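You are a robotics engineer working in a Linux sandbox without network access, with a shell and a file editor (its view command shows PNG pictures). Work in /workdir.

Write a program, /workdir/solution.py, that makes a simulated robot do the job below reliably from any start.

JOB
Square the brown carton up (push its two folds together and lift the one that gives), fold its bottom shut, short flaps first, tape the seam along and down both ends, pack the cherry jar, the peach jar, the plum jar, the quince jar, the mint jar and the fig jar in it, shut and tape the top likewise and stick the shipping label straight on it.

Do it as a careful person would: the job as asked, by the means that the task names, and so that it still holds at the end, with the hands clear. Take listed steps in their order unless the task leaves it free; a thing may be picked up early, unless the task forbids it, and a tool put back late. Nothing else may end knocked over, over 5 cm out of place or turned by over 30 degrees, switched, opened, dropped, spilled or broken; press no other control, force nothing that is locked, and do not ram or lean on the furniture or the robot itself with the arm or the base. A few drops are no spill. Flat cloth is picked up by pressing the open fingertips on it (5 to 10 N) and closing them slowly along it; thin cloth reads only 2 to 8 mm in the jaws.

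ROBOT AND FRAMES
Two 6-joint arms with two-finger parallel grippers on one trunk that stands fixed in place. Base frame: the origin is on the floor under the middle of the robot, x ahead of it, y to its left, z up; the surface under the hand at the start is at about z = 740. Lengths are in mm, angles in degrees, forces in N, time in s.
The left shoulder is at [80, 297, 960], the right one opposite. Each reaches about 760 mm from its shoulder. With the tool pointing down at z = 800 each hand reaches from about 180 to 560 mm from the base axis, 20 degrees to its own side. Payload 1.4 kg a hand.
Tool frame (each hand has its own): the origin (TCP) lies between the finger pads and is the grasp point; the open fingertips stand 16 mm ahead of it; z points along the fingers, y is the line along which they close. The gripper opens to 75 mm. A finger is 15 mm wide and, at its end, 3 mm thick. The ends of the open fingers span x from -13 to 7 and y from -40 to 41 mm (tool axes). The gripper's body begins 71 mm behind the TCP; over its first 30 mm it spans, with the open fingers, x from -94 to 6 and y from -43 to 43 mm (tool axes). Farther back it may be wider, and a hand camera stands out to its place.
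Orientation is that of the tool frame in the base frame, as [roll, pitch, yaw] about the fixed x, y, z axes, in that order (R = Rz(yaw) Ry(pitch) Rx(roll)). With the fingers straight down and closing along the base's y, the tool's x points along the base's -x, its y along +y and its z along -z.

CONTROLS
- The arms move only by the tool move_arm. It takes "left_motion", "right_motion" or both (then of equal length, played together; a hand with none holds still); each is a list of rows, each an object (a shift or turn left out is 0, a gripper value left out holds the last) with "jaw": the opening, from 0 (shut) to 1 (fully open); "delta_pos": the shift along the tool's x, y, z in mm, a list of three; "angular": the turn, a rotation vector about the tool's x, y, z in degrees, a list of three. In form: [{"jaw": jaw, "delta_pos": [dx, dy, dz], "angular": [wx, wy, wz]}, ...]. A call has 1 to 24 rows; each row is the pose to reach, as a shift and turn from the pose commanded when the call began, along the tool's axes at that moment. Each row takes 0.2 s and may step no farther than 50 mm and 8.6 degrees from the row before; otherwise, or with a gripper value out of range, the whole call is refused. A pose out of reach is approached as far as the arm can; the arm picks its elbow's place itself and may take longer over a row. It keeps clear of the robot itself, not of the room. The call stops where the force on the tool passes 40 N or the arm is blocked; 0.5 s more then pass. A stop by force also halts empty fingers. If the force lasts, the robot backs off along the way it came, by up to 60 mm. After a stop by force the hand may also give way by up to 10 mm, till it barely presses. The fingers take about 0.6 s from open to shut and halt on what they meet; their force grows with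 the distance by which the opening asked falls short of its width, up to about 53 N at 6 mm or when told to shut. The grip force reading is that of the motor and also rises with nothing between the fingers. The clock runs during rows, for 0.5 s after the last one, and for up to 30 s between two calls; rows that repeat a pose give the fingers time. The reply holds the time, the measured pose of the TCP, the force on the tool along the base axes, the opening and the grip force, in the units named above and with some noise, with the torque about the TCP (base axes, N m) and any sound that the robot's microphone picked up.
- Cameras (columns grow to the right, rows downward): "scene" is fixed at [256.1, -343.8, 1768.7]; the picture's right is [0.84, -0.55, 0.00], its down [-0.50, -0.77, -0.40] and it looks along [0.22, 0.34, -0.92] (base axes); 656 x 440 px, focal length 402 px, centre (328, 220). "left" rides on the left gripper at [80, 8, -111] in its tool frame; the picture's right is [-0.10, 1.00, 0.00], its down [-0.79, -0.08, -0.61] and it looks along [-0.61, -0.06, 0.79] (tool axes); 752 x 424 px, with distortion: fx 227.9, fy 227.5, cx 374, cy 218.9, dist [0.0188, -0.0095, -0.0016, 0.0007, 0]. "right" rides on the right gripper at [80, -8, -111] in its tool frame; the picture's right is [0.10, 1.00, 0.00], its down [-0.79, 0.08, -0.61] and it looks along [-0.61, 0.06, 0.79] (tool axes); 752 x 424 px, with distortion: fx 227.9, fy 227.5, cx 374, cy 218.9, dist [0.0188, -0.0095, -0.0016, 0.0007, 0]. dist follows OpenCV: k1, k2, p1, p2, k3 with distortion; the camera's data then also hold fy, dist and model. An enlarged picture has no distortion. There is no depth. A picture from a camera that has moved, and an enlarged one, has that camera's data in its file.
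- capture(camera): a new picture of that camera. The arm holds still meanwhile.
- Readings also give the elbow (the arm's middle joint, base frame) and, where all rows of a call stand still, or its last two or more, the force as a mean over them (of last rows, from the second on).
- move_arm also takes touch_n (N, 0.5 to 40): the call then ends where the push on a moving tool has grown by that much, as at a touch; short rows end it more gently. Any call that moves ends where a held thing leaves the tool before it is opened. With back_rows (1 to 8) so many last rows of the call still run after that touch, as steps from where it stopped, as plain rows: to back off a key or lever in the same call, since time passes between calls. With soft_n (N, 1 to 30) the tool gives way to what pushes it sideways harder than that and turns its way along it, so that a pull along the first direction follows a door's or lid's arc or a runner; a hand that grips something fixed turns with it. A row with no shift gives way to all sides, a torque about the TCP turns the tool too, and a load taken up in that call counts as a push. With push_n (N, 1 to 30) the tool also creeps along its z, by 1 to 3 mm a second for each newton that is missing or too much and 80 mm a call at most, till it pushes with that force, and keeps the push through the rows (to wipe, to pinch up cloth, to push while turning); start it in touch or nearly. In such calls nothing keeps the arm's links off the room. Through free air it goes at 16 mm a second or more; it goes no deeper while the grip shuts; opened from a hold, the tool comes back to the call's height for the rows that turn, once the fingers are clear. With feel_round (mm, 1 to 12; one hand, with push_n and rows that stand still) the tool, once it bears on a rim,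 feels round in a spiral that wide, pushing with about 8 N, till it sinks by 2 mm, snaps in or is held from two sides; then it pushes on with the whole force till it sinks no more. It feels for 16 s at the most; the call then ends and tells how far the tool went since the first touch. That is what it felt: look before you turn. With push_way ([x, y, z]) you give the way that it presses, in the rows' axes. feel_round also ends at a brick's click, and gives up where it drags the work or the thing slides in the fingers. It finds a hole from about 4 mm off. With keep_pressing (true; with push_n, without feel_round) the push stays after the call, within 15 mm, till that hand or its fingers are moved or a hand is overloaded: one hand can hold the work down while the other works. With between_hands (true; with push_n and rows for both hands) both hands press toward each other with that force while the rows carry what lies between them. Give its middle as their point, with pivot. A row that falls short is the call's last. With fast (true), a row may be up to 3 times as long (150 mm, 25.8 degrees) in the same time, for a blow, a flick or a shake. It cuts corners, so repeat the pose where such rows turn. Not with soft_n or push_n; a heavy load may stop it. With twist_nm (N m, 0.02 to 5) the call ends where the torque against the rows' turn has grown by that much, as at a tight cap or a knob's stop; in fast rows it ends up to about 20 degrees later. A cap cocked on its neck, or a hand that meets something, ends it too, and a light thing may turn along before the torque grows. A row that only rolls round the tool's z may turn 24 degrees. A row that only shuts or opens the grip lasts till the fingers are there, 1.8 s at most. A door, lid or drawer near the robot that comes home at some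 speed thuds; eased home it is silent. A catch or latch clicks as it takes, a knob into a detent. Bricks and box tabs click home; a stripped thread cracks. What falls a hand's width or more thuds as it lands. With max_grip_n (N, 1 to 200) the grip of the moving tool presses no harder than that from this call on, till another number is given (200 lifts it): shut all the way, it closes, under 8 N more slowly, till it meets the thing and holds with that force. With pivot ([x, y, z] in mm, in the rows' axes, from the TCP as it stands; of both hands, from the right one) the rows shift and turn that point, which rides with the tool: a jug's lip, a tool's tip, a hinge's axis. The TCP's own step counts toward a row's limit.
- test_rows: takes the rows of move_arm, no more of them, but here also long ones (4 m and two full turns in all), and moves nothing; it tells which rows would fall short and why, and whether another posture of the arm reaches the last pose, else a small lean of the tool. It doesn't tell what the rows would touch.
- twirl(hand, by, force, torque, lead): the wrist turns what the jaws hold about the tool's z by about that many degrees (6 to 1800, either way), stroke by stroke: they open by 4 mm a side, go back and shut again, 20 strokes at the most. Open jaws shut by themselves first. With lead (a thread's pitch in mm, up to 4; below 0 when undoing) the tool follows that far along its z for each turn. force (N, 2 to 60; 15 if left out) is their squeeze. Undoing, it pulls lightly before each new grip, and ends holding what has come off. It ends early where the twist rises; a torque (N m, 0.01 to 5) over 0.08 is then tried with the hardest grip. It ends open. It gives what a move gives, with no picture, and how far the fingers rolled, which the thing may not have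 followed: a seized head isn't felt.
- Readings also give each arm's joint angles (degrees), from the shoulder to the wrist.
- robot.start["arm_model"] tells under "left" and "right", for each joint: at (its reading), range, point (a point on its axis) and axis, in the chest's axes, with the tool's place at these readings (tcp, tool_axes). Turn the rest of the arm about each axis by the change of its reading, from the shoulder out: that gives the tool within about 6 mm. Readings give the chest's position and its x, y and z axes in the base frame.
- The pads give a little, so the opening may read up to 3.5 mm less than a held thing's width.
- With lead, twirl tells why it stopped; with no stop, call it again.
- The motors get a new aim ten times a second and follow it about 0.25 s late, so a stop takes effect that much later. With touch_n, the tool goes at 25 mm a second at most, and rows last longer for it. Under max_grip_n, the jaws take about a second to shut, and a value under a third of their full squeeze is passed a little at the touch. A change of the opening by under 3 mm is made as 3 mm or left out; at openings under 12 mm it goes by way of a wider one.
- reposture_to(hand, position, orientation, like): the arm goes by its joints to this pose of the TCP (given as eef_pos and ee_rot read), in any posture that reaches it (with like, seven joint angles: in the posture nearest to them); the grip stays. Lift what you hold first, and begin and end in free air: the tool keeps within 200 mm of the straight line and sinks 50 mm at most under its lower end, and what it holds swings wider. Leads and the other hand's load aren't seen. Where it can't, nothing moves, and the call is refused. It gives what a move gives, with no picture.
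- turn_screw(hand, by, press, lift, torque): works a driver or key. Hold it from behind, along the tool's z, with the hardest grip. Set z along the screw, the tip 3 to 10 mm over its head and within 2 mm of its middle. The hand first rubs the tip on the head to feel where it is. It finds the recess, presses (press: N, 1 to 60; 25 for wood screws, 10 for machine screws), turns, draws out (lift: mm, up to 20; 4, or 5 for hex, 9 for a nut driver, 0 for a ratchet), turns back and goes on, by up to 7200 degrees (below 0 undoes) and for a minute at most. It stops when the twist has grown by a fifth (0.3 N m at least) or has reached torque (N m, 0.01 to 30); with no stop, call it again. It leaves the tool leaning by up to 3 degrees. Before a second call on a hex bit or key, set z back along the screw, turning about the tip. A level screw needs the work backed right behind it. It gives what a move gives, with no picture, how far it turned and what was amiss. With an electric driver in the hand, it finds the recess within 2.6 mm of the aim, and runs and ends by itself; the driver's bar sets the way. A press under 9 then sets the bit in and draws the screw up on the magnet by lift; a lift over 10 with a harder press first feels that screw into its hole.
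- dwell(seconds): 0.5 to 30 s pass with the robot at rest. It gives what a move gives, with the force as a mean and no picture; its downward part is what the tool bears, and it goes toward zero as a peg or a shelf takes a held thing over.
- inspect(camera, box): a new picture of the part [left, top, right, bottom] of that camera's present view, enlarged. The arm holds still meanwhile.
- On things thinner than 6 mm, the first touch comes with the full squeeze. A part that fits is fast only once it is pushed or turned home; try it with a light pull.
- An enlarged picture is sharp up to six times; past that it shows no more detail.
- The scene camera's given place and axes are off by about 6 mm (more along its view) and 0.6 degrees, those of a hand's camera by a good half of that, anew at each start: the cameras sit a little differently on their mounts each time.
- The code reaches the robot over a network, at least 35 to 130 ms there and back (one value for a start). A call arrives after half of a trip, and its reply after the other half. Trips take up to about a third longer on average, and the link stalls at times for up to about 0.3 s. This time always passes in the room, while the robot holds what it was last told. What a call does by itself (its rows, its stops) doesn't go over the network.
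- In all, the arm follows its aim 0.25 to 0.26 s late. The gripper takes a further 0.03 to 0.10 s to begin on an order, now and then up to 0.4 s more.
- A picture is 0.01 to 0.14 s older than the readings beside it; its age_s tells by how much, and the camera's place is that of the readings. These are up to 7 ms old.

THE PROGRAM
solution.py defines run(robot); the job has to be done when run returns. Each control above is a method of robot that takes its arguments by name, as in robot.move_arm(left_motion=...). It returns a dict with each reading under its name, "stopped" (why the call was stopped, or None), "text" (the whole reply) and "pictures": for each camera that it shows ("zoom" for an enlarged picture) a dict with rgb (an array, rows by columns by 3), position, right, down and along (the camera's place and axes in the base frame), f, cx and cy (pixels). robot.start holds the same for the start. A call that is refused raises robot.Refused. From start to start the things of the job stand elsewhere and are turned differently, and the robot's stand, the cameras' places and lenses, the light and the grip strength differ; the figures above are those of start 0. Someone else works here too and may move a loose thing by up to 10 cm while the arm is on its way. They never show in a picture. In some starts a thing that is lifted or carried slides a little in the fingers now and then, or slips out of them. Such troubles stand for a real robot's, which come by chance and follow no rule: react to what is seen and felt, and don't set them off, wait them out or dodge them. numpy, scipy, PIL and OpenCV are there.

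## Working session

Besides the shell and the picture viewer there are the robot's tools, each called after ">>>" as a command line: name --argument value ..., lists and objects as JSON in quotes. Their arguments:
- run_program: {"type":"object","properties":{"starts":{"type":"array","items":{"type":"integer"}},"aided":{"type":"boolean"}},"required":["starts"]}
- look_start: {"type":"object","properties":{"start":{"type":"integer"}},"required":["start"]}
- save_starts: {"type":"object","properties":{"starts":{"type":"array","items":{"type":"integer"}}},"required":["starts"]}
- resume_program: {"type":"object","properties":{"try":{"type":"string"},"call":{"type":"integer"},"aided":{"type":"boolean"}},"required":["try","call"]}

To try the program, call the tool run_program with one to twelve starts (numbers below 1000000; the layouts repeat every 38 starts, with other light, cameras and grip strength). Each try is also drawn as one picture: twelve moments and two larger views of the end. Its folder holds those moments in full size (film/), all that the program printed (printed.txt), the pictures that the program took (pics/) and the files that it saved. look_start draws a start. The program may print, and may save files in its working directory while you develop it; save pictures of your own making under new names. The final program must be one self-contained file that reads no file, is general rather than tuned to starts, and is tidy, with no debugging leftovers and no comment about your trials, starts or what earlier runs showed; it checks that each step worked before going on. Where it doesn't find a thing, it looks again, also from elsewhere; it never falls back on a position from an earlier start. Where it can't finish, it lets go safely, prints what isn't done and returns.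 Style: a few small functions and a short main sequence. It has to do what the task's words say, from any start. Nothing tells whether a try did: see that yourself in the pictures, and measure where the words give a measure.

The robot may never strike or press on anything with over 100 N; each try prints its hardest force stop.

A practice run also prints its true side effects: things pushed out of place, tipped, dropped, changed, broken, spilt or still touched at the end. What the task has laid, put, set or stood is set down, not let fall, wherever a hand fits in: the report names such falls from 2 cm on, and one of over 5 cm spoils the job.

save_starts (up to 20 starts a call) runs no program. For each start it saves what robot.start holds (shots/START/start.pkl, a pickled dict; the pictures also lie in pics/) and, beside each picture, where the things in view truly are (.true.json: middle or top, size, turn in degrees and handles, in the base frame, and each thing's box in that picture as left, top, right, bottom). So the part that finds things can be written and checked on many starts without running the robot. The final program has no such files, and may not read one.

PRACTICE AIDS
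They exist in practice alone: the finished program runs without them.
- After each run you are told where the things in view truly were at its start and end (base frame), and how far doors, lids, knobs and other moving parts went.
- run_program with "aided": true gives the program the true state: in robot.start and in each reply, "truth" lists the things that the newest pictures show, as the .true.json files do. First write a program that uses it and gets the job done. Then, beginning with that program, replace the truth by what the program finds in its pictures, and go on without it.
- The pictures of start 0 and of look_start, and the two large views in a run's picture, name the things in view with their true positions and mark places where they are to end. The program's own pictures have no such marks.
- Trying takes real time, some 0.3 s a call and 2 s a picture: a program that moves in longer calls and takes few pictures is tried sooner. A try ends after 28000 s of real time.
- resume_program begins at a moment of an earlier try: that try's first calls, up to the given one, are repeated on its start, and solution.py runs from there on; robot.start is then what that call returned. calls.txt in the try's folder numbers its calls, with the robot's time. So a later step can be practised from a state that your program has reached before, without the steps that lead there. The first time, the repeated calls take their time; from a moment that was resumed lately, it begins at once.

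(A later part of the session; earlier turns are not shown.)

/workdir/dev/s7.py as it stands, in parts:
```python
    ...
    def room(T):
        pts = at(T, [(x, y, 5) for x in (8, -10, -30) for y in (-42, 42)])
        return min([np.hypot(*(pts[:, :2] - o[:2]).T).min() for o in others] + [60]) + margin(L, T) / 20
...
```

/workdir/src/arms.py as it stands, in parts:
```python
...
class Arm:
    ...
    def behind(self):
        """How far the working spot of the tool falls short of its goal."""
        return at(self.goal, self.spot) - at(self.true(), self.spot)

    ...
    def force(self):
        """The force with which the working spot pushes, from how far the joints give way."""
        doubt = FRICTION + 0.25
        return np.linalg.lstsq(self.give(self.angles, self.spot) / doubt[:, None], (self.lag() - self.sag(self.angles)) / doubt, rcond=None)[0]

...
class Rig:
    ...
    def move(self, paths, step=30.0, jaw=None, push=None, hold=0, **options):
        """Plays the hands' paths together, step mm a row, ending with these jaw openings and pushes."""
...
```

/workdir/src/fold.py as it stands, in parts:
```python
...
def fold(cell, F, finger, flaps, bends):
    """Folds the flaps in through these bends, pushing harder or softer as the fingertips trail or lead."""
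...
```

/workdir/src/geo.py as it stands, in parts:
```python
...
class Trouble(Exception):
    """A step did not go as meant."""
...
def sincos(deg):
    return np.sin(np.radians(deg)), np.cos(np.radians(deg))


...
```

```bash
cd /workdir/src; cat survey.py main.py; cat dev.py dry.py b.py w.py x2.py x4.py
```

```text
# ---------------------------------------------------------------- looking round

CALIBRATION_GAZES = [((430, 20, 750), *way) for way in ((-50, 45, 90, 380), (-20, 45, -30, 380), (-20, 45, -90, 320), (-70, 75, -110, 320),
                                                        (-90, 40, -30, 320), (-60, 25, -60, 380), (-80, 30, 30, 380))]
SIDE_GAZES = [((560, 200, 770), -12, 52, 0, 400), ((520, 420, 770), 12, 52, 0, 400), ((260, 420, 770), 90, 60, 0, 340)]
MORE_GAZES = [((620, 60, 770), -25, 45, 0, 420), ((640, 400, 770), 10, 45, 0, 400), ((400, 540, 770), 45, 52, 0, 380), ((300, 150, 770), -80, 58, 0, 340)]


def calibrate(cell, view, doubt):
    """Learns the arms' faults from a view of the flat carton. Returns the doubt that is left of both."""
    carton, before, unknown = cell.room.carton, cell.room.carton.state, doubt[0, 0] > 900

    def fit(shift, doubt):
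        carton.state = before + np.r_[shift, np.zeros(9)]
        x, after, support = refine(view, carton, doubt, aim_error(view, carton), (14, 10, 6, 4, 3, 2, 2))
        return support * (x @ np.linalg.pinv(doubt, 1e-9) @ x < 60), carton.state + x[:12], x[12:], after

    fits = [fit((0, 0, yaw), doubt) for yaw in ((0, 180) if unknown else (0,))]
    if max(entry[0] for entry in fits) < 0.7:
        carton.state = before
        shift = search([view], carton, 130, 45, 10)
        moved = [fit(shift + (0, 0, yaw), doubt + np.diag(np.r_[50, 50, 10, np.zeros(57)] ** 2)) for yaw in ((0, 180) if unknown else (0,))]
        fits += [entry for entry in moved if entry[0] > 0.8]
    _, carton.state, change, after = max(fits + [(0.75 if unknown else 0.55, before, np.zeros(48), doubt)], key=lambda entry: entry[0])
    for side, part in zip(SIDES, change.reshape(2, 24)):
        cell.arm[side].learn(cell.arm[side].fault + part)
    return after


def tour(cell, side, gazes):
    for way in gazes:
        cell.go(side, *sweep(side, cell.goal(side), mirrored(side, *way)), step=45)
        yield cell.view(side)
    cell.go(side, *sweep(side, cell.goal(side), REST[side]), step=45)


def survey(cell):
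    """Calibrates both arms on the flat carton and finds the things."""
    room = cell.room
    cell.move({side: sweep(side, cell.goal(side), REST[side]) for side in SIDES}, jaw=dict.fromkeys(SIDES, 0), step=45)
    views = [cell.view(side) for side in SIDES]
    room.carton = Carton((420, 30, 0, 178, *[0] * 8))
    room.carton.state[:3] += search(views, room.carton, 200, 90, 14)
    doubt = np.diag(np.r_[50, 50, 10, np.zeros(9), FAULT_SPREAD, FAULT_SPREAD] ** 2)
    for view in views:
        doubt = calibrate(cell, view, doubt)
    close = []
    for side in SIDES:
        for k, view in enumerate(tour(cell, side, CALIBRATION_GAZES + SIDE_GAZES)):
            if k < len(CALIBRATION_GAZES):
                doubt = calibrate(cell, view, doubt)
            (close if k < len(CALIBRATION_GAZES) else views).append(view)
    if doubt[0, 0] > 100:
        raise Trouble('the flat carton was not found')
    room.carton.state[2] = wrapped(room.carton.state[2])
    room.find_table(views + close)
    for more in ([], MORE_GAZES):
        views += [view for side in SIDES if more for view in tour(cell, side, more)]
        room.find_fixtures(views)
        room.find_jars(views + close, 6)
        if room.gun and room.label and len(room.jars) == 6:
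            room.gun_home = Gun(room.gun.state)
            return
    raise Trouble('not all things were found')


def likelier(views, carton, flaps, bend):
    """How much better the views bear out the carton with these flaps at this bend than with them as they are thought to be."""
    def score():
        found = [edges(view, Outline(view, carton, carton.state, 7), 2)[:2] for view in views]
        return sum(hits.sum() - 0.62 * seen.sum() for seen, hits in found)

    before, thought = score(), carton.state.copy()
    carton.state[4:8][list(flaps)] = bend
    after, carton.state = score(), thought
    return after - before


def find_form(views, carton, wide):
    """Finds the carton in the likeliest of the forms that its last handling may have left it in. Returns whether it did."""
    fits = [(0.1, carton.axes, carton.state)]
    for carton.axes, state in [(carton.axes, carton.state), *carton.else_forms]:
        carton.state = state
        fits.append((refind(views, carton, wide), carton.axes, np.r_[carton.state[:4], state[4:]]))
        if fits[-1][0] > 0.85:
            break
    support, carton.axes, carton.state = max(fits, key=lambda fit: fit[0])
    return support > 0.1


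def see_carton(cell):
    """Takes the hands to rest and finds the carton anew from there, else from nearer. Returns the views."""
    carton = cell.room.carton
    cell.rest()
    views = [cell.view(side) for side in SIDES]
    for side in (*SIDES, None):
        if find_form(views, carton, side != LEFT):
            carton.else_forms = []
            return views
        if side:
            views.append(cell.look(side, carton.pose()[:3, 3], 400))
            cell.rest(side)
    raise Trouble('the carton was not found')


def confirm(cell):
    """Makes sure, just before the hands close in, that the carton has not been moved."""
    carton, before = cell.room.carton, cell.room.carton.state
    seen = refind([cell.view(side) for side in SIDES], carton)
    change = carton.state - before
    if seen and (norm(change[:2]) > 12 or abs(change[2]) > 5):
        raise Trouble('the carton was moved')
    carton.state = before


# ---------------------------------------------------------------- the job

STEPS = [survey, clear_jars, park_gun, square_up, fold_bottom_shorts, fold_bottom_longs, tape_seam, turn_over,
         pack_jars, fold_top_shorts, fold_top_longs, tape_seam, stick_label, return_gun]


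def back_off(cell, side):
    """Lets a hand's push go, and takes the hand out of the work; it draws back farther from card that it pinches."""
    arm = cell.arm[side]
    for _ in range(3):
        pinching = 1 < arm.width < 8
        ways = [raised(arm.true() @ pose((0, 0, -back)), up) for back, up in (((55, 0), (45, 25), (35, 60)) if pinching else ((10, 60), (40, 30), (50, 0), (0, 0)))]
        with suppress(Trouble):
            cell.go(side, arm.true(), push=0 * Z, jaw=None if arm.thing or arm.width < 1 else arm.width + 20, hold=2)
            cell.go(side, max(ways, key=lambda T: min(margin(side, T), 2)), step=15)
        if not pinching or cell.grip(side, 0) < 1:
            return


def let_go(cell):
    """Gets both hands clear and empty, and finds what they have missed or lost."""
    for side, arm in cell.arm.items():
        if arm.thing and abs(arm.width - arm.thing.width) > 8:
            arm.missed, T = arm.thing, arm.true() @ inv(arm.grip)
            cell.release(side, (*T[:2, 3], bearing(T[:3, 0])), 40)
        back_off(cell, side)
    for side in SIDES:
        if cell.arm[OTHER[side]].thing:
            cell.rest(side)
    for side, arm in cell.arm.items():
        if arm.missed:
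            (seek_jar if isinstance(arm.missed, Jar) else locate)(cell, side, arm.missed)
        elif isinstance(arm.thing, Jar):
            follow_jars(cell, side)
            store_jar(cell, side)
        elif arm.thing:
            put(cell, side, arm.thing.state)
        arm.missed = None
        arm.unload()


def attempt(cell, step, tries=10):
    """Does a step; after a trouble it clears up and tries again. Returns whether the step was done."""
    for k in range(tries):
        try:
            if k:
                let_go(cell)
            if k and cell.room.gun_home:
                see_carton(cell)
            step(cell)
            return True
        except (Trouble, cell.robot.Refused) as trouble:
            print(f'{step.__name__}: {trouble}')
    return False


def run(robot):
    cell = Cell(robot)
    for k, step in enumerate(STEPS):
        if not attempt(cell, step):
            attempt(cell, let_go, 2)
            print('not done:', ', '.join(left.__name__ for left in STEPS[k:]))
            return

# ======== dev wrapper
import pickle, base64, sys, traceback, types, zlib, io, time as _time
np.set_printoptions(precision=1, suppress=True, linewidth=220)
RIPS = 0; TRIES = 4; D = types.SimpleNamespace(n=0, now={}, scene=None, shots=0, cell=None)
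def log(*a):
    t = ' '.join(str(x) for x in a)
    for _ in range(3): t = t.replace('. ', ' ').replace('.]', ']').replace('  ', ' ').replace('[ ', '[')
    with open('log.txt', 'a') as f: f.write(t + '\n')
def truth(): return {t['name'].replace('brown carton ', ''): t for t in D.now.get('truth', [])}
_call = Rig.call
def _c(self, name, **a):
    D.n += 1
    r = _call(self, name, **a)
    D.now.update({k: v for k, v in r.items() if k != 'pictures'})
    if 'heard' in r.get('text', ''):
        h = r['text'][r['text'].index('heard'):].split('\n')[0]
        if RIPS or 'rip' not in h or 'snap' in h: log(f'   [{D.n}] {h[:90]}')
    if r.get('stopped') or 'out of reach' in r.get('text', ''): log(f'   [{D.n}] STOP', (r['stopped'] or '')[:85], [l[:200] for l in r['text'].split('\n') if 'reach' in l]); open('stops.txt', 'a').write(f'[{D.n}] ' + r['text'] + '\n' + str({s: (A.lag().round(1), A.angles) for s, A in self.arm.items()}) + '\n')
    return r
Rig.call = _c
def show(tag='', sides=SIDES):
    out = f'   [{D.n}] {tag}'
    for s in sides:
        A = D.cell.arm[s]; T = A.true(); d = gap(A.goal, T); d[:3] = -A.behind()
        out += f' | {s[0]} {at(T, A.spot).round()} off {d[:3].round()} P{A.force().round()} w{A.width}'
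    log(out)
def snap(name, P=None, r=230, cam='scene'):
    if P is None: p = D.cell.call('capture', camera=cam)['pictures'][cam]
    else:
        sc = D.scene; d = np.asarray(P, float) - sc['position']; z = d @ sc['along']
        u, v, h = sc['cx'] + sc['f'] * (d @ sc['right']) / z, sc['cy'] + sc['f'] * (d @ sc['down']) / z, r * sc['f'] / z
        p = D.cell.call('inspect', camera='scene', box=[int(x) for x in (max(0, u - 1.49 * h), max(0, v - h), min(655, u + 1.49 * h), min(439, v + h))])['pictures']['zoom']
    cv2.imwrite(f'{name}.jpg', p['rgb'][:, :, ::-1])
NOM = {'left wall': (111.5,0,0), 'right wall': (-111.5,0,0), 'front wall': (0,-76.5,0), 'back wall': (0,76.5,0)}
for _w in list(NOM):
    for _e, _s in (('top', 1), ('bottom', -1)): NOM[_w.split()[0] + f' {_e} flap'] = NOM[_w][:2] + (_s * (42 if _w[0] in 'lr' else 46),)
def box(name):
    c = D.cell.room.carton; snap(name, vec(*c.state[:2], 830)); t = truth(); out = ''
    if 'brown carton' in t: t['front wall'] = t['brown carton']
    ks = [k for k in NOM if k in t]
    if len(ks) > 3 and c.state[3] < 172:
        a = np.array([NOM[k] for k in ks], float); b = np.array([t[k]['pivot' if 'flap' in k else 'centre'] for k in ks])
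        Rm = Rotation.align_vectors(b - b.mean(0), a - a.mean(0))[0].as_matrix(); p = b.mean(0) - Rm @ a.mean(0)
        out = f'true {p.round()} az {wrapped(bearing(Rm[:, 1]) - 90 + 45, 180) - 45:.0f} up {Rm[2, 2]:.2f}'
    log(f'   [{D.n}] {name}', 'est', c.state[:8].round(), 'sup', getattr(D, 'sup', [])[-3:], out, ' '.join(sorted(''.join(w[0] for w in k.split()) + ':%.0f' % v['now'] for k, v in t.items() if 'now' in v)))
_view = Cell.view
def _v(self, side):
    v = _view(self, side); D.views = (getattr(D, 'views', []) + [v])[-4:]; return v
Cell.view = _v
def dump_views(name):
    for k, v in enumerate(getattr(D, 'views', [])):
        im = np.clip(v.rgb[:, :, ::-1] * np.where(v.clear, 1, .6)[..., None], 0, 255).astype(np.uint8)
        for t in D.cell.room.things():
            o = Outline(v, t, t.state, 7)
            if o.shown.any():
                u, z = v.project(o.points)
                for j in np.flatnonzero(o.shown & (z > 20)): cv2.circle(im, tuple(np.clip(u[j], -9, 2000).round().astype(int).tolist()), 1, (0, 255, 0) if o.rim[j] else (255, 255, 0), -1)
        cv2.imwrite(f'{name}{k}.jpg', im)
class _P(pickle.Pickler):
    def persistent_id(self, o):
        return o.__name__ if isinstance(o, type) and o.__name__ in globals() and globals()[o.__name__] is o and o.__module__ == Cell.__module__ else None
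class _U(pickle.Unpickler):
    def persistent_load(self, n): return globals()[n]
def mark(k):
    f = io.BytesIO(); _P(f).dump(({a: b for a, b in D.cell.__dict__.items() if a != 'robot'}, D.scene, D.n)); open(f'mark{k}.pkl', 'wb').write(f.getvalue())
_best = Cell.best_place
def _b(self, spots, *a, **k):
    r = _best(self, spots, *a, **k); D.plans = getattr(D, 'plans', []) + [(len(spots) == 1, r)]; return r
Cell.best_place = _b
def _wrap(name, before=None, after=None):
    f = globals()[name]
    def g(*a, **k):
        if before: before(*a, **k)
        r = f(*a, **k)
        if after: after(r, *a, **k)
        return r
    g.__name__ = name; globals()[name] = g
_wrap('plan_shift', after=lambda r, *a, **k: r[0] and log('   shift', r[0].__name__, ''.join(s[0] for s in r[1]), D.cell.room.carton.state[:3].round(), 'to', r[2].round(), 'ease %.0f' % r[3]))
_wrap('bring', after=lambda r, *a, **k: log('   at', D.cell.room.carton.state[:3].round(), 'ease %.0f' % [p for p in D.plans if p[0]][-1][1][1]))
_wrap('put', before=lambda cell, side, place: log('   put', cell.arm[side].thing.name, side[0], cell.arm[side].thing.state.round(), '->', np.round(place), 'w', cell.arm[side].width))
_wrap('likelier', after=lambda r, views, carton, flaps, bend: log('   likelier', flaps, bend, round(r)))
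_wrap('check_gun', after=lambda r, cell: _gun(cell))
def _gun(cell):
    a = cell.arm[RIGHT]; t = truth().get('red tape gun'); d = t and 'handles' in t and (a.true() @ inv(a.grip))[:3, :3].T @ (vec(*t['centre']) - t['handles'][0])
    log('   gun in hand', cell.fit[0].round(1), round(cell.fit[1], 2), 'rest pitch', t and 'handles' in t and np.round(-np.degrees(np.arctan2(d[2], d[0])), 1), t and 'handles' in t and at(inv(a.true() @ inv(a.grip)), t['handles'][0]).round())
def _keep(v):
    return dict({k: getattr(v, k) for k in ('tool', 'faults', 'mount', 'lens')}, side=v.arm.side, fault=v.arm.fault, clear=zlib.compress(np.packbits(v.clear)), at=v.at)
_vi = View.__init__
def _vinit(self, arm, other, picture): _vi(self, arm, other, picture); self.at = picture['position']
View.__init__ = _vinit
_refind = refind
def refind(views, thing, wide=False):
    before = thing.state.copy(); r = _refind(views, thing, wide); D.sup = getattr(D, 'sup', []) + [round(float(r), 2)]
    with open('refind.pkl', 'ab') as f: pickle.dump(dict(n=D.n, by=traceback.extract_stack()[-2].name, name=thing.name, axes=getattr(thing, 'axes', None), before=before, after=thing.state.copy(), found=r, truth=truth(), views=[_keep(v) for v in views]), f)
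    return r
def _trouble(cell):
    e = sys.exc_info(); D.k = getattr(D, 'k', 0) + 1
    log('TROUBLE', D.k, str(e[1])[:50], ' < '.join(f'{f.name}:{f.lineno}' for f in traceback.extract_tb(e[2])[:0:-1] if f.name not in ('g', '_m', 'move', 'go', 'grip', 'press'))); show(); box(f'tr{D.k}'); dump_views(f'v{D.k}_')
    any(w in str(e[1]) for w in ('jar', 'gun', 'held', 'label')) and log('   truth', {k.split()[0 if 'jar' in k else -1]: np.round(v['centre']).tolist() for k, v in truth().items() if ('jar' in k or 'gun' in k or 'label' in k) and 'centre' in v})
def print(*a): _trouble(D.cell) if sys.exc_info()[0] else log(*a)
def run(robot):
    cell = D.cell = Cell(robot); first = 0
    if STATE and robot.start['time_s'] > 1:
        sts = [(k, *_U(io.BytesIO(zlib.decompress(base64.b64decode(b)))).load()) for k, b in STATE.values()]
        first, st, D.scene, D.n = min(sts, key=lambda e: sum(norm(gap(e[1]['arm'][s].reading, cell.arm[s].reading)) for s in SIDES)); cell.__dict__.update(st); cell.room.kept = cell.room.kept or []; [a.__dict__.setdefault('missed', None) for a in cell.arm.values()]; cell.room.carton.__dict__.setdefault('else_forms', [])
    else: D.scene = {k: v for k, v in robot.start['pictures']['scene'].items() if k != 'rgb'}
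    for k, step in list(enumerate(STEPS))[first:LAST + 1]:
        mark(k); t0 = _time.process_time(); log(f'== {k} {step.__name__} call {D.n} t {D.now.get("time_s", 0):.0f}')
        try:
            step = globals()[step.__name__]
            assert attempt(cell, step, TRIES)
        except (Exception, SystemExit) as e:
            log('FAILED', repr(e), ' < '.join(f'{f.name}:{f.lineno}' for f in traceback.extract_tb(sys.exc_info()[2])[:0:-1])); show(); box('fail'); mark(99); return
        if k > 2: box(f's{k}')
        if k == 0: r = cell.room; log('   c', r.carton.state[:3].round(), 'b', r.board and r.board.state.round(), 'g', r.gun.state.round(), 'l', r.label.state.round(), 'edge', round(400 - r.inland(vec(400, 0, 0))), [j.state[:2].round().tolist() for j in r.jars])
    mark(LAST + 1); log(f'== {LAST + 1} end call {D.n} t {D.now.get("time_s", 0):.0f}')
"""dry.py [seed] [starts]: plans the whole job without the simulator"""
import sys,traceback,collections
from o import *
import o
from multiprocessing import Pool
def one(a):
    run,seed=a; rng=np.random.default_rng(seed); c=state(run,1); r=c.room; r.kept=[]; r.carton.else_forms=[]
    for j in r.jars: j.__dict__.setdefault('moves',0)
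    low=collections.defaultdict(lambda:99); notes=[]; n=[0]
    def move(self,paths,step=30,jaw=None,push=None,hold=0,**k):
        for s,w in (jaw or {}).items(): self.arm[s].jaw=w; self.arm[s].width=max(w,3)
        for s,p in paths.items():
            p=[p] if isinstance(p,np.ndarray) else list(p); m=margin(s,np.array(p)).min(); who=[f.name for f in traceback.extract_stack() if f.filename=='sol' and f.name not in('go','press','lift','grip','both','roll','travel','touch_down')][-1]
            low[who+s[0]]=min(low[who+s[0]],m); self.arm[s].goal=p[-1]; self.arm[s].push=np.zeros(3)
    Rig.move=move; Rig.call=lambda *a,**k:None; Arm.true=lambda s:s.goal; Arm.force=lambda s:np.zeros(3); Cell.view=lambda *a:None
    Rig.touch_down=lambda self,s,T,h:(self.go(s,T),0)[1]
    def grip(self,s,w,**k):
        self.arm[s].jaw=w; f=sys._getframe(1).f_locals; return f['thing'].width if 'thing' in f else 3
    Rig.grip=grip
    def see(cell):
        cell.rest(); ca=r.carton; ca.else_forms=[]
        if n[0]: ca.state=ca.state+np.r_[rng.normal(size=3)*(6,6,2),np.zeros(9)]; n[0]=0
    o.see_carton=see; o.confirm=o.locate=o.check_flap_held=lambda *a:None; o.check_gun=lambda c:True; o.refind=lambda *a:1; o.check_flaps=lambda c,*a:see(c)
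    if not hasattr(o,'_r'): o._r=o.roll; o._p=o.plan_shift
    o.roll=lambda *a,**k:(o._r(*a,**k),True)[1]
    def ps(*a,**k):
        x=o._p(*a,**k); n[0]=1; notes.append(f'{step.__name__[:1]}{STEPS.index(step)}{x[0].__name__[0] if x[0] else 0}{x[3]:.0f}'[1:]); return x
    o.plan_shift=ps; t=time.time()
    for step in STEPS[1:]:
        try:
            step(c)
            if step.__name__=='square_up': r.carton.state[4]=-12
        except Trouble as e: notes.append(f'FAIL {step.__name__}: {e} '+'<'.join(f.name for f in traceback.extract_tb(sys.exc_info()[2])[:0:-1])); break
    pickle.dump({k:v for k,v in c.__dict__.items()},open(f'/tmp/dry{run[9:]}.pkl','wb'))
    return f"{run[9:]:>3} {time.time()-t:.0f}s "+' '.join(notes)+' | '+' '.join(f'{k}:{v:.0f}' for k,v in low.items() if v<2)
if __name__=='__main__':
    runs={}
    for f in sorted(glob.glob('/workdir/runs/0[6-9]*/mark1.pkl')+glob.glob('/workdir/runs/[1-9]*/mark1.pkl')):
        run=f.split('/')[3]; runs[int(run[9:])%38]=run
    seed=int(sys.argv[1]); pick=[int(a) for a in sys.argv[2:]] or sorted(runs)
    with Pool(2) as p:
        for line in p.imap(one,[(runs[s],seed+s) for s in pick]): print(line,flush=True)
#!/usr/bin/env python3
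"""b.py final | b.py LAST [RUN_startN:step] [extra.py ...]"""
import sys,base64,zlib,re
P='geo arms sight things room plan survey fetch shift square fold tape pack main'.split()
src=''.join(open(f'/workdir/src/{p}.py').read() for p in P)
if sys.argv[1]!='final':
    st={}; extra=''
    for a in sys.argv[2:]:
        if ':' in a:
            run,k=a.split(':'); st[a]=(int(k),base64.b64encode(zlib.compress(open(f'/workdir/runs/{run}/mark{k}.pkl','rb').read())).decode())
            print(run,re.findall(rf'== {k} \w+ call \d+',open(f'/workdir/runs/{run}/log.txt').read()))
        else: extra+=open('/workdir/src/'+a).read()
    src+=open('/workdir/src/dev.py').read()+f'\nLAST={int(sys.argv[1])}\nSTATE={st!r}\n'+extra
open('/workdir/solution.py','w').write(src); compile(src,'solution.py','exec'); print(src.count('\n'),'lines')

TRIES=5
_dt = draw_tape
def draw_tape(cell, F):
    D.r = []; _dt(cell, F); log('   tape', *D.r)
_roll = roll
def roll(cell, F, *stops, push=(0, 0), step=6):
    r = _roll(cell, F, *stops, push=push, step=step)
    a=cell.arm[RIGHT]; G=inv(F)@a.true()@inv(a.grip)
    if any(push) and (len(stops) != 2): D.r.append(f"{at(G,ROLLER).round()}P{(F[:3,:3].T@a.force())@unit((push[0],0,push[1])):.0f}r{cell.heard.count('rip')}")
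    return r
_lift = Rig.lift
def _l(self, h, *s):
    _lift(self, h, *s)
    if traceback.extract_stack()[-2].name == 'tape_seam':
        snap(f'q{D.n}', vec(*self.room.carton.state[:2],830), 200); z = [v['centre'][2] for k, v in truth().items() if 'wall' in k]
        if np.ptp(z) > 3 or min(abs(max(z) - 861), abs(max(z) - 787.5)) > 3: log('   BOX HANGS', z)
Rig.lift = _l

_go = Rig.move
def _m(self, paths, *a, **k):
    names = [f.name for f in traceback.extract_stack()]
    w = [f for f in traceback.extract_stack() if f.name in WATCH]
    if not w or 'travel' in names or 'confirm' in names: return _go(self, paths, *a, **k)
    paths = {s: [p] if isinstance(p, np.ndarray) else list(p) for s, p in paths.items()}; n = max(map(len, paths.values()))
    p0 = {s: self.arm[s].push for s in paths}; chunk = CHUNK if w[-1].name in SPLIT else 999
    for lo in range(0, n, chunk):
        hi = min(lo + chunk, n); kk = dict(k)
        if k.get('push'): kk['push'] = {s: p0[s] + (np.asarray(v) - p0[s]) * hi / n for s, v in k['push'].items()}
        _go(self, {s: p[lo:hi] or p[-1:] for s, p in paths.items()}, *a, **kk)
        tag = f'{w[-1].name[:6]}:{w[-1].lineno}'
        if w[-1].name in HAND and list(paths) == [RIGHT]:
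            cv2.imwrite(f'h{D.n:04d}.jpg', self.call('inspect', camera='right', box=[290, 130, 480, 260])['pictures']['zoom']['rgb'][:, :, ::-1])
        if w[-1].name in SNAP:
            snap(f'm{D.n:04d}', vec(*self.room.carton.state[:2], 800)); t = truth()
            tag += ' ' + ' '.join(sorted(''.join(w[0] for w in k.split()) + ':%.0f' % v['now'] for k, v in t.items() if 'now' in v and 1.0 < abs(v['now']) < 177 and abs(v['now'] - 2) > .5))
            if 'brown carton' in t: tag += f" fw{np.round(t['brown carton']['centre'])}"
        show(tag, SIDES if w[-1].name in SPLIT else list(paths))
Rig.move = _m
WATCH = SNAP = HAND = SPLIT = (); CHUNK = 3
TRIES=1; WATCH=SNAP=('fold',); SPLIT=('fold',); CHUNK=9
_fs=fold_shorts
def fold_shorts(*a):
    global WATCH
    w=WATCH; WATCH=(); _fs(*a); WATCH=w
_cf=check_flaps
def check_flaps(cell,flaps,*a):
    _cf(cell,flaps,*a)
    if flaps!=(1,3): dump_views('cf'); box('cf'); raise SystemExit
```

```bash
cd /workdir/src; ./e <<'E'
fn('fold.py','fold','''def fold(cell, F, finger, flaps, first, last):
    """Folds the flaps in from the first bend to the last. Fingertips that trail push harder, and are waited for."""
    arms, ks, state = [cell.arm[side] for side in flaps], list(flaps.values()), cell.room.carton.state[4:8]
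    forces = np.array([max(norm(arm.push), 3) for arm in arms])
    bends, waits, trailing = np.full(len(ks), float(first)), np.zeros(len(ks)), np.zeros(len(ks), bool)
    while bends.min() < last or trailing.any():
        bends = np.minimum(bends + 10.3 * ~trailing, last)
        s, c = sincos(bends[:, None])
        ways = -(c * OUT[ks] + s * Z) @ F[:3, :3].T
        cell.move({side: F @ finger(k, bend) for side, k, bend in zip(flaps, ks, bends)}, step=7, push=dict(zip(flaps, forces[:, None] * ways)))
        lags = np.array([arm.behind() @ way for arm, way in zip(arms, ways)])
        forces, trailing = np.clip(forces + 0.4 * lags, 0, np.minimum(7 + bends / 8, 18)), lags > 7 + 2 * waits
        waits += trailing
        state[ks] = np.maximum(state[ks], 0.6 * (bends - np.maximum(lags, 0) - 8.5))
        if waits.max() > 3:
            raise Trouble('a flap jams')
    if min(force + arm.force() @ way for force, arm, way in zip(forces, arms, ways)) < 6:
        raise Trouble('a flap has slipped from the fingertips')
''')
E
grep -n "OUT *=" *.py; grep -n "fold(cell" *.py; grep -n "check_flaps" *.py; cat things.py | sed -n 1,75p; ls /workdir/runs | tail -30; cat /workdir/runs/10[0-2]_start15/log.txt | cut -c1-220 | head -60
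```

```text
shift.py:5:OUT = np.array([-Y, X, Y, -X])
shift.py:8:HUG_OUT = {side: k * HUG_AXES[side][1] for side, k in SIGN.items()}
fold.py:46:def fold(cell, F, finger, flaps, first, last):
fold.py:86:    fold(cell, F, on_short, SHORTS, np.linspace(cell.room.carton.state[[5, 7]].min(), bend, 14)[1:])
fold.py:106:    fold(cell, F, on_long, LONGS, np.linspace(cell.room.carton.state[[4, 6]].min(), 90, 10)[1:])
fold.py:122:    fold(cell, F, on_first_long, first, (10, 20, 30, 40))
fold.py:126:    fold(cell, F, on_first_long, first, (50, 60, 70, 80, 90))
fold.py:135:    fold(cell, F, on_long, {RIGHT: 0}, np.linspace(cell.room.carton.state[4], 90, 5)[1:])
fold.py:137:    fold(cell, F, on_long, {LEFT: 2}, np.linspace(cell.room.carton.state[6], 90, 10)[1:])
dry.py:23:    o.see_carton=see; o.confirm=o.locate=o.check_flap_held=lambda *a:None; o.check_gun=lambda c:True; o.refind=lambda *a:1; o.check_flaps=lambda c,*a:see(c)
fold.py:76:def check_flaps(cell, flaps, unfolded=0):
fold.py:93:    check_flaps(cell, (1, 3))
fold.py:108:    check_flaps(cell, (0, 2))
fold.py:115:    check_flaps(cell, (1, 3))
fold.py:129:    check_flaps(cell, (0,))
fold.py:139:    check_flaps(cell, (0, 2))
tape.py:90:    check_flaps(cell, (0, 2), 52)
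x4.py:6:_cf=check_flaps
x4.py:7:def check_flaps(cell,flaps,*a):


# ---------------------------------------------------------------- the things

CARD, FLAP, LID = 3.5, 75.3, 61.0
BOX_SIDES = np.array([(0, 1, 3, 2), (4, 6, 7, 5), (0, 4, 5, 1), (2, 3, 7, 6), (0, 2, 6, 4), (1, 5, 7, 3)])
UNIT_BOX = grid((0, 1), (0, 1), (0, 1))


def disc(x, y, z, radius, count=12):
    s, c = np.multiply(sincos(np.arange(count) * 360 / count), radius / np.cos(np.pi / count))
    return np.column_stack([x + c, y + s, z + 0 * s])


def corners(low, high):
    return vec(*low) + UNIT_BOX * (vec(*high) - low)


def skin(low, high):
    """Points on the edges of a cuboid."""
    spots = grid(*[np.linspace(0, 1, 5)] * 3)
    return vec(*low) + spots[(spots % 1 == 0).sum(1) > 1] * (vec(*high) - low)


def solid(low, high, radius=0, T=np.eye(4)):
    """A cuboid, or one widened sideways by a radius: its pose, half size and that radius."""
    return T @ pose((vec(*low) + high) / 2), (vec(*high) - low) / 2, radius


def distance(points, T, half, radius):
    d = np.abs(at(inv(T), points)) - half
    side = norm(np.maximum(d[..., :2], 0), axis=-1) + np.minimum(d[..., :2].max(-1), 0) - radius
    return np.hypot(np.maximum(side, 0), np.maximum(d[..., 2], 0)) + np.minimum(np.maximum(side, d[..., 2]), 0)


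class Thing:
    """Something rigid on the table, known by its faces of one colour. Its state is x, y and yaw."""
    name = colour = shape = parts = None
    swing, fewest = 40, 25

    def __init__(self, state=(0, 0, 0)):
        self.state = vec(*state)

    def faces(self, state):
        return at(self.pose(state), np.array([np.pad(face, ((0, len(self.shape[0]) - len(face)), (0, 0)), 'edge') for face in self.shape], float))

    def pose(self, state=None):
        return placed(*self.state if state is None else state)

    def solids(self):
        return [(self.pose() @ T, half, radius) for T, half, radius in self.parts]

    def outline(self):
        """Points on its skin, in its own axes."""
        rings = [at(T, corners(-half, half)[:, None] + disc(0, 0, 0, radius)) for T, half, radius in self.parts]
        return np.unique(np.concatenate(rings).reshape(-1, 3).round(), axis=0)

    def spread(self):
        return vec(7, 7, self.swing / 10)


class Jar(Thing):
    """A jar. If it has been knocked over, its lid points along its yaw."""
    name, colour, moves, lying = 'jar', 'white', 0, False
    weight, centre, width, opening = 1.5, (0, 0, 30), 49, 68
    shape, parts = [disc(0, 0, LID, 19.7)], [solid((0, 0, 0), (0, 0, LID), 25)]
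    FALLEN = pose((-30, 0, 25), rot(Y, 90))

    def pose(self, state=None):
        return super().pose(state) @ (self.FALLEN if self.lying else np.eye(4))


class Hub(Thing):
    colour, swing, shape = 'red', 0, [disc(0, 0, 54, 37.4)]

093_start7
093_start8
094_start7
095_start31
096_start12
096_start13
096_start17
096_start19
096_start2
096_start22
096_start36
096_start7
097_start12
097_start19
097_start7
098_start12
098_start2
098_start36
098_start7
099_start10
099_start11
099_start15
099_start18
099_start21
099_start23
099_start24
099_start8
100_start15
101_start11
102_start11
== 5 fold_bottom_longs call 262 t 0
 shift carry l [418 17 -87] to [475 -30 -38] ease 10
 at [475 -29 -37] ease 11
 at [475 -29 -37] ease 22
 [284] fold:1723 bbf:-7 bw:92 lbf:81 rbf:86 rw:88 fw[529 42 861] | l [485 71 967] off [-2 -2 0] P[-2 -0 1] w0.0 | r [381 -69 967] off [1 -0 0] P[1 1 0] w0.0
 [286] fold:1723 bw:92 fbf:4 lbf:81 rbf:86 rw:88 fw[531 38 861] | l [483 68 964] off [4 5 -3] P[-1 -2 0] w0.0 | r [385 -65 965] off [-2 -6 -3] P[2 2 -0] w0.0
 [288] fold:1723 bbf:19 bw:91 fbf:9 lbf:81 rbf:86 rw:89 fw[528 31 861] | l [480 57 964] off [8 3 -2] P[-4 -2 2] w0.0 | r [394 -54 962] off [-1 -5 -4] P[5 5 -2] w0.0
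 [290] fold:1723 bbf:28 bw:91 fbf:11 lbf:82 rbf:86 rw:89 fw[528 29 861] | l [481 52 959] off [16 7 -2] P[-6 -7 -2] w0.0 | r [397 -49 958] off [-4 -8 -4] P[7 7 -5] w0.0
 [292] fold:1723 bbf:40 bw:92 fbf:5 ftf:-2 lbf:83 rbf:88 rw:88 fw[529 26 861] | l [484 50 947] off [25 13 -8] P[-11 -9 -1] w0.0 | r [403 -44 952] off [-4 -11 -3] P[10 9 -10] w0.0
 [294] fold:1723 bbf:51 bw:93 fbf:3 ftf:-4 lbf:85 rbf:89 rw:87 fw[527 23 861] | l [482 48 933] off [29 18 -13] P[-13 -10 -5] w0.0 | r [405 -40 942] off [-7 -15 -4] P[12 11 -15] w0.0
 [296] fold:1723 bbf:44 bw:92 fbf:1 ftf:-2 lbf:85 rbf:89 rw:88 fw[484 3 861] | l [439 31 917] off [-10 7 -20] P[-3 -1 -2] w0.0 | r [406 -30 918] off [-10 -10 -18] P[2 3 -4] w0.0
 [298] fold:1723 bbf:43 bw:93 lbf:84 rbf:89 rw:87 fw[482 2 861] | l [432 29 907] off [-15 8 -18] P[1 -1 1] w0.0 | r [407 -24 910] off [-12 -7 -15] P[3 2 -5] w0.0
 [300] fold:1723 bbf:50 bw:93 lbf:85 rbf:92 rw:87 fw[484 1 861] | l [442 25 904] off [-4 6 -9] P[0 -3 -0] w0.0 | r [414 -18 906] off [-6 -3 -7] P[3 1 -4] w0.0
 likelier (0, 2) 0 40
TROUBLE 1 the flaps do not stay down check_flaps:1746 < check_flaps:2225 < fold_bottom_longs:1773
 [307] | l [278 230 1065] off [-1 1 -3] P[-2 2 4] w0.0 | r [279 -228 1067] off [-1 0 -1] P[-2 -0 2] w0.0
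 [308] tr1 est [436 -69 -31 92 0 83 0 83] sup [0.83, 0.89, 0.75] true [441 -63 861] az -32 up -1.00 bbf:40 btf:1 bw:92 fbf:1 lbf:83 rbf:88 rw:88
FAILED AssertionError() 
 [308] | l [278 230 1065] off [-1 1 -3] P[-2 2 4] w0.0 | r [279 -228 1067] off [-1 0 -1] P[-2 -0 2] w0.0
 [309] fail est [436 -69 -31 92 0 83 0 83] sup [0.83, 0.89, 0.75] true [441 -63 861] az -32 up -1.00 bbf:40 btf:1 bw:92 fbf:1 lbf:83 rbf:88 rw:88
```

```bash
cd /workdir/src; cat o.py; sed -n 95,154p things.py; grep -n "def refind" -A32 sight.py; ls /workdir/runs/099_start15 | head -40 | tr '\n' ' '; df -h /workdir | tail -1
```

```text
"""offline: from o import *; cell = state('060_start0', 3)"""
import pickle, io, glob, json, time, types
_P='geo arms sight things room plan survey fetch shift square fold tape pack main'.split()
exec(compile(''.join(open(f'/workdir/src/{p}.py').read() for p in _P),'sol','exec'))
np.set_printoptions(precision=1, suppress=True, linewidth=220)
class _U(pickle.Unpickler):
    def persistent_load(self, n): return globals()[n]
def state(run,k):
    st,scene,n=_U(open(f'/workdir/runs/{run}/mark{k}.pkl','rb')).load(); c=Cell.__new__(Cell); c.__dict__.update(st); [a.__dict__.setdefault('missed', None) for a in c.arm.values()]; return c
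def views_of(run,k=1):
    c=state(run,k); out=[]
    first={s:json.load(open(f'/workdir/runs/{run}/pics/000_{s}.json')) for s in SIDES}; c0=state(run,0)
    for f in sorted(glob.glob(f'/workdir/runs/{run}/pics/*.json'))[3:]:
        side=f[f.rindex('_')+1:-5]
        if side not in SIDES: continue
        p=json.load(open(f)); p['rgb']=cv2.imread(f[:-4]+'png')[:,:,::-1]; p={a:np.array(b) if isinstance(b,list) else b for a,b in p.items()}
        cam=lambda p: pose(p['position'],frame(vec(*p['along']),vec(*p['right'])))
        a=c.arm[side]; a.reading=a.told=cam(p)@inv(inv(c0.arm[side].reading)@cam(first[side])); a.angles=joints(side,a.reading); a.width=0
        o=c.arm[OTHER[side]]; o.reading=o.told=REST[o.side]; o.angles=joints(o.side,o.reading)
        v=View(a,o,p); v.name=f[f.rindex('/')+1:-5]; out.append(v)
    return c,out
def mont(ims,cols,sc=1):
    ims=[cv2.resize(i,None,fx=sc,fy=sc,interpolation=cv2.INTER_AREA) for i in ims]
    while len(ims)%cols: ims.append(ims[0]*0)
    cv2.imwrite('/workdir/pics/a.png',np.vstack([np.hstack(ims[i:i+cols]) for i in range(0,len(ims),cols)]))
def bgr(v): return np.clip(v.rgb[:,:,::-1]*np.where(v.clear,1,.6)[...,None],0,255).astype(np.uint8)
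def ortho(v,c,z,r=45,k=1.2):
    n=int(2*r*k); g=grid(np.linspace(r,-r,n),np.linspace(r,-r,n))+c[:2]; u,d=v.project(np.column_stack([g,np.full(len(g),z)]))
    return cv2.remap(bgr(v),u.reshape(n,n,2).astype('f4'),None,cv2.INTER_LINEAR)
def mkview(c,run,name):
    side=name.split('_')[1]; base=f'/workdir/runs/{run}/pics/{name}'
    p=json.load(open(base+'.json')); p['rgb']=cv2.imread(base+'.png')[:,:,::-1]; p={a:np.array(b) if isinstance(b,list) else b for a,b in p.items()}
    cam=lambda p: pose(p['position'],frame(vec(*p['along']),vec(*p['right'])))
    root=run if glob.glob(f'/workdir/runs/{run}/mark0.pkl') else max(r[14:-10] for r in glob.glob('/workdir/runs/*_'+run.split('_')[1]+'/mark0.pkl') if r[14:17]<=run[:3])
    first=json.load(open(f'/workdir/runs/{root}/pics/000_{side}.json')); c0=state(root,0)
    a=c.arm[side]; a.reading=a.told=cam(p)@inv(inv(c0.arm[side].reading)@cam(first)); a.angles=joints(side,a.reading); a.width=0
    o=c.arm[OTHER[side]]; o.reading=o.told=REST[o.side]; o.angles=joints(o.side,o.reading)
    return View(a,o,p)
def drawn(v,things,crop=None):
    im=bgr(v)
    for t in things:
        o=Outline(v,t,t.state,7); u,z=v.project(o.points)
        for j in np.flatnonzero(o.shown&(z>20)): cv2.circle(im,tuple(np.clip(u[j],-9,2000).round().astype(int).tolist()),0,(0,255,0) if o.rim[j] else (255,255,0),-1)
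    if crop:
        u=np.clip(v.project(vec(*things[0].state[:2],850))[0].astype(int),crop,(752-crop,424-crop)); im=im[u[1]-crop:u[1]+crop,u[0]-crop:u[0]+crop]
    return im


class Label(Thing):
    """The label on its feeder: x runs from its free end along it."""
    name, colour, shape = 'label', 'white', corners((-57, -38, 74), (57, 38, 75))[BOX_SIDES[5:]]
    parts = [solid((-34, -60, 0), (86, 60, 75)), solid((-57, -38, 70), (-30, 38, 76))]


class Board(Thing):
    """The leaning sheet of instructions behind the work."""
    name, colour, shape = 'instruction sheet', 'white', [np.array([(0, 210, 0), (0, -210, 0), (135, -210, 265), (135, 210, 265)])]
    parts = [solid((0, -210, 0), (120, 210, 297), 0, pose((0, 0, 0), rot(Y, 27)))]


class Carton:
    """The carton. Its own axes: x along the seam, z along the tube. Walls and flaps count -y, +x, +y, -x.

    Its state is x, y, yaw, the walls' corner angle, and how far the four flaps at +z and the four at -z are bent in.
    """
    name, colour, swing, fewest = 'carton', 'card', 40, 40
    LYING = np.column_stack([Y, Z, X])

    def __init__(self, state=(0, 0, 0, 178, *[0] * 8)):
        self.state, self.axes, self.else_forms = vec(*state), self.LYING, []

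    def slabs(self, state):
        """The corners of the twelve panels in the carton's own axes."""
        s, c = sincos(state[3])
        slant, slabs = 75 * vec(c, s, 0), []
        folds = [-110 * X - slant, 110 * X - slant, 110 * X + slant, -110 * X + slant]
        for k, (a, b) in enumerate(zip(folds, folds[1:] + folds[:1])):
            along = unit(b - a)
            hinge, inset, out = (42, 2.8 * along, np.cross(along, Z)) if k % 2 else (46, 2 * along, np.cross(along, Z))
            slabs.append((a - hinge * Z, b - a, 2 * hinge * Z, CARD * out))
            for end, bend, first, last in ((1, state[4 + k], a + inset, b - inset), (-1, state[8 + k], b - inset, a + inset)):
                s, c = sincos(bend)
                thickness = CARD * (c * out + end * s * Z)
                slabs.append((first + end * hinge * Z + (CARD * out - thickness) / 2, last - first, FLAP * (end * c * Z - s * out), thickness))
        slabs = np.array(slabs)
        return slabs[:, :1] + UNIT_BOX @ slabs[:, 1:]

    def pose(self, state=None):
        """Where the carton's own axes lie as it rests on the table."""
        state = self.state if state is None else state
        return placed(*state[:3], TABLE - (self.slabs(state) @ self.axes[2]).min()) @ pose((0, 0, 0), self.axes)

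    def faces(self, state):
        slabs = self.slabs(state)[slice(3, 9) if self.state[3] > 172 else slice(12)]
        return at(self.pose(state), slabs[:, BOX_SIDES].reshape(-1, 4, 3))

    def bounds(self):
        points = self.slabs(self.state).reshape(-1, 3)
        return points.min(0), points.max(0)

    def solids(self):
        return [solid(*self.bounds(), 0, self.pose())]

    def spread(self):
        """How well its state is known before a fit; flaps that it rests on or that lie flat are taken as they are."""
        return vec(6, 6, 3, *[0] * 9) if self.state[3] > 172 else vec(6, 6, 3, 3, *[5] * 4, *[0] * 4)
calls.txt fail.jpg film film.png log.txt mark0.pkl mark1.pkl mark2.pkl mark3.pkl mark4.pkl mark5.pkl mark6.pkl mark99.pkl pics printed.txt refind.pkl s3.jpg s4.jpg s5.jpg solution.py tr1.jpg tr2.jpg tr3.jpg tr4.jpg tr5.jpg v1_0.jpg v1_1.jpg v1_2.jpg v1_3.jpg v2_0.jpg v2_1.jpg v2_2.jpg v2_3.jpg v3_0.jpg v3_1.jpg v3_2.jpg v3_3.jpg v4_0.jpg v4_1.jpg v4_2.jpg /dev/vda        252G  6.9G   75G   9% /
```

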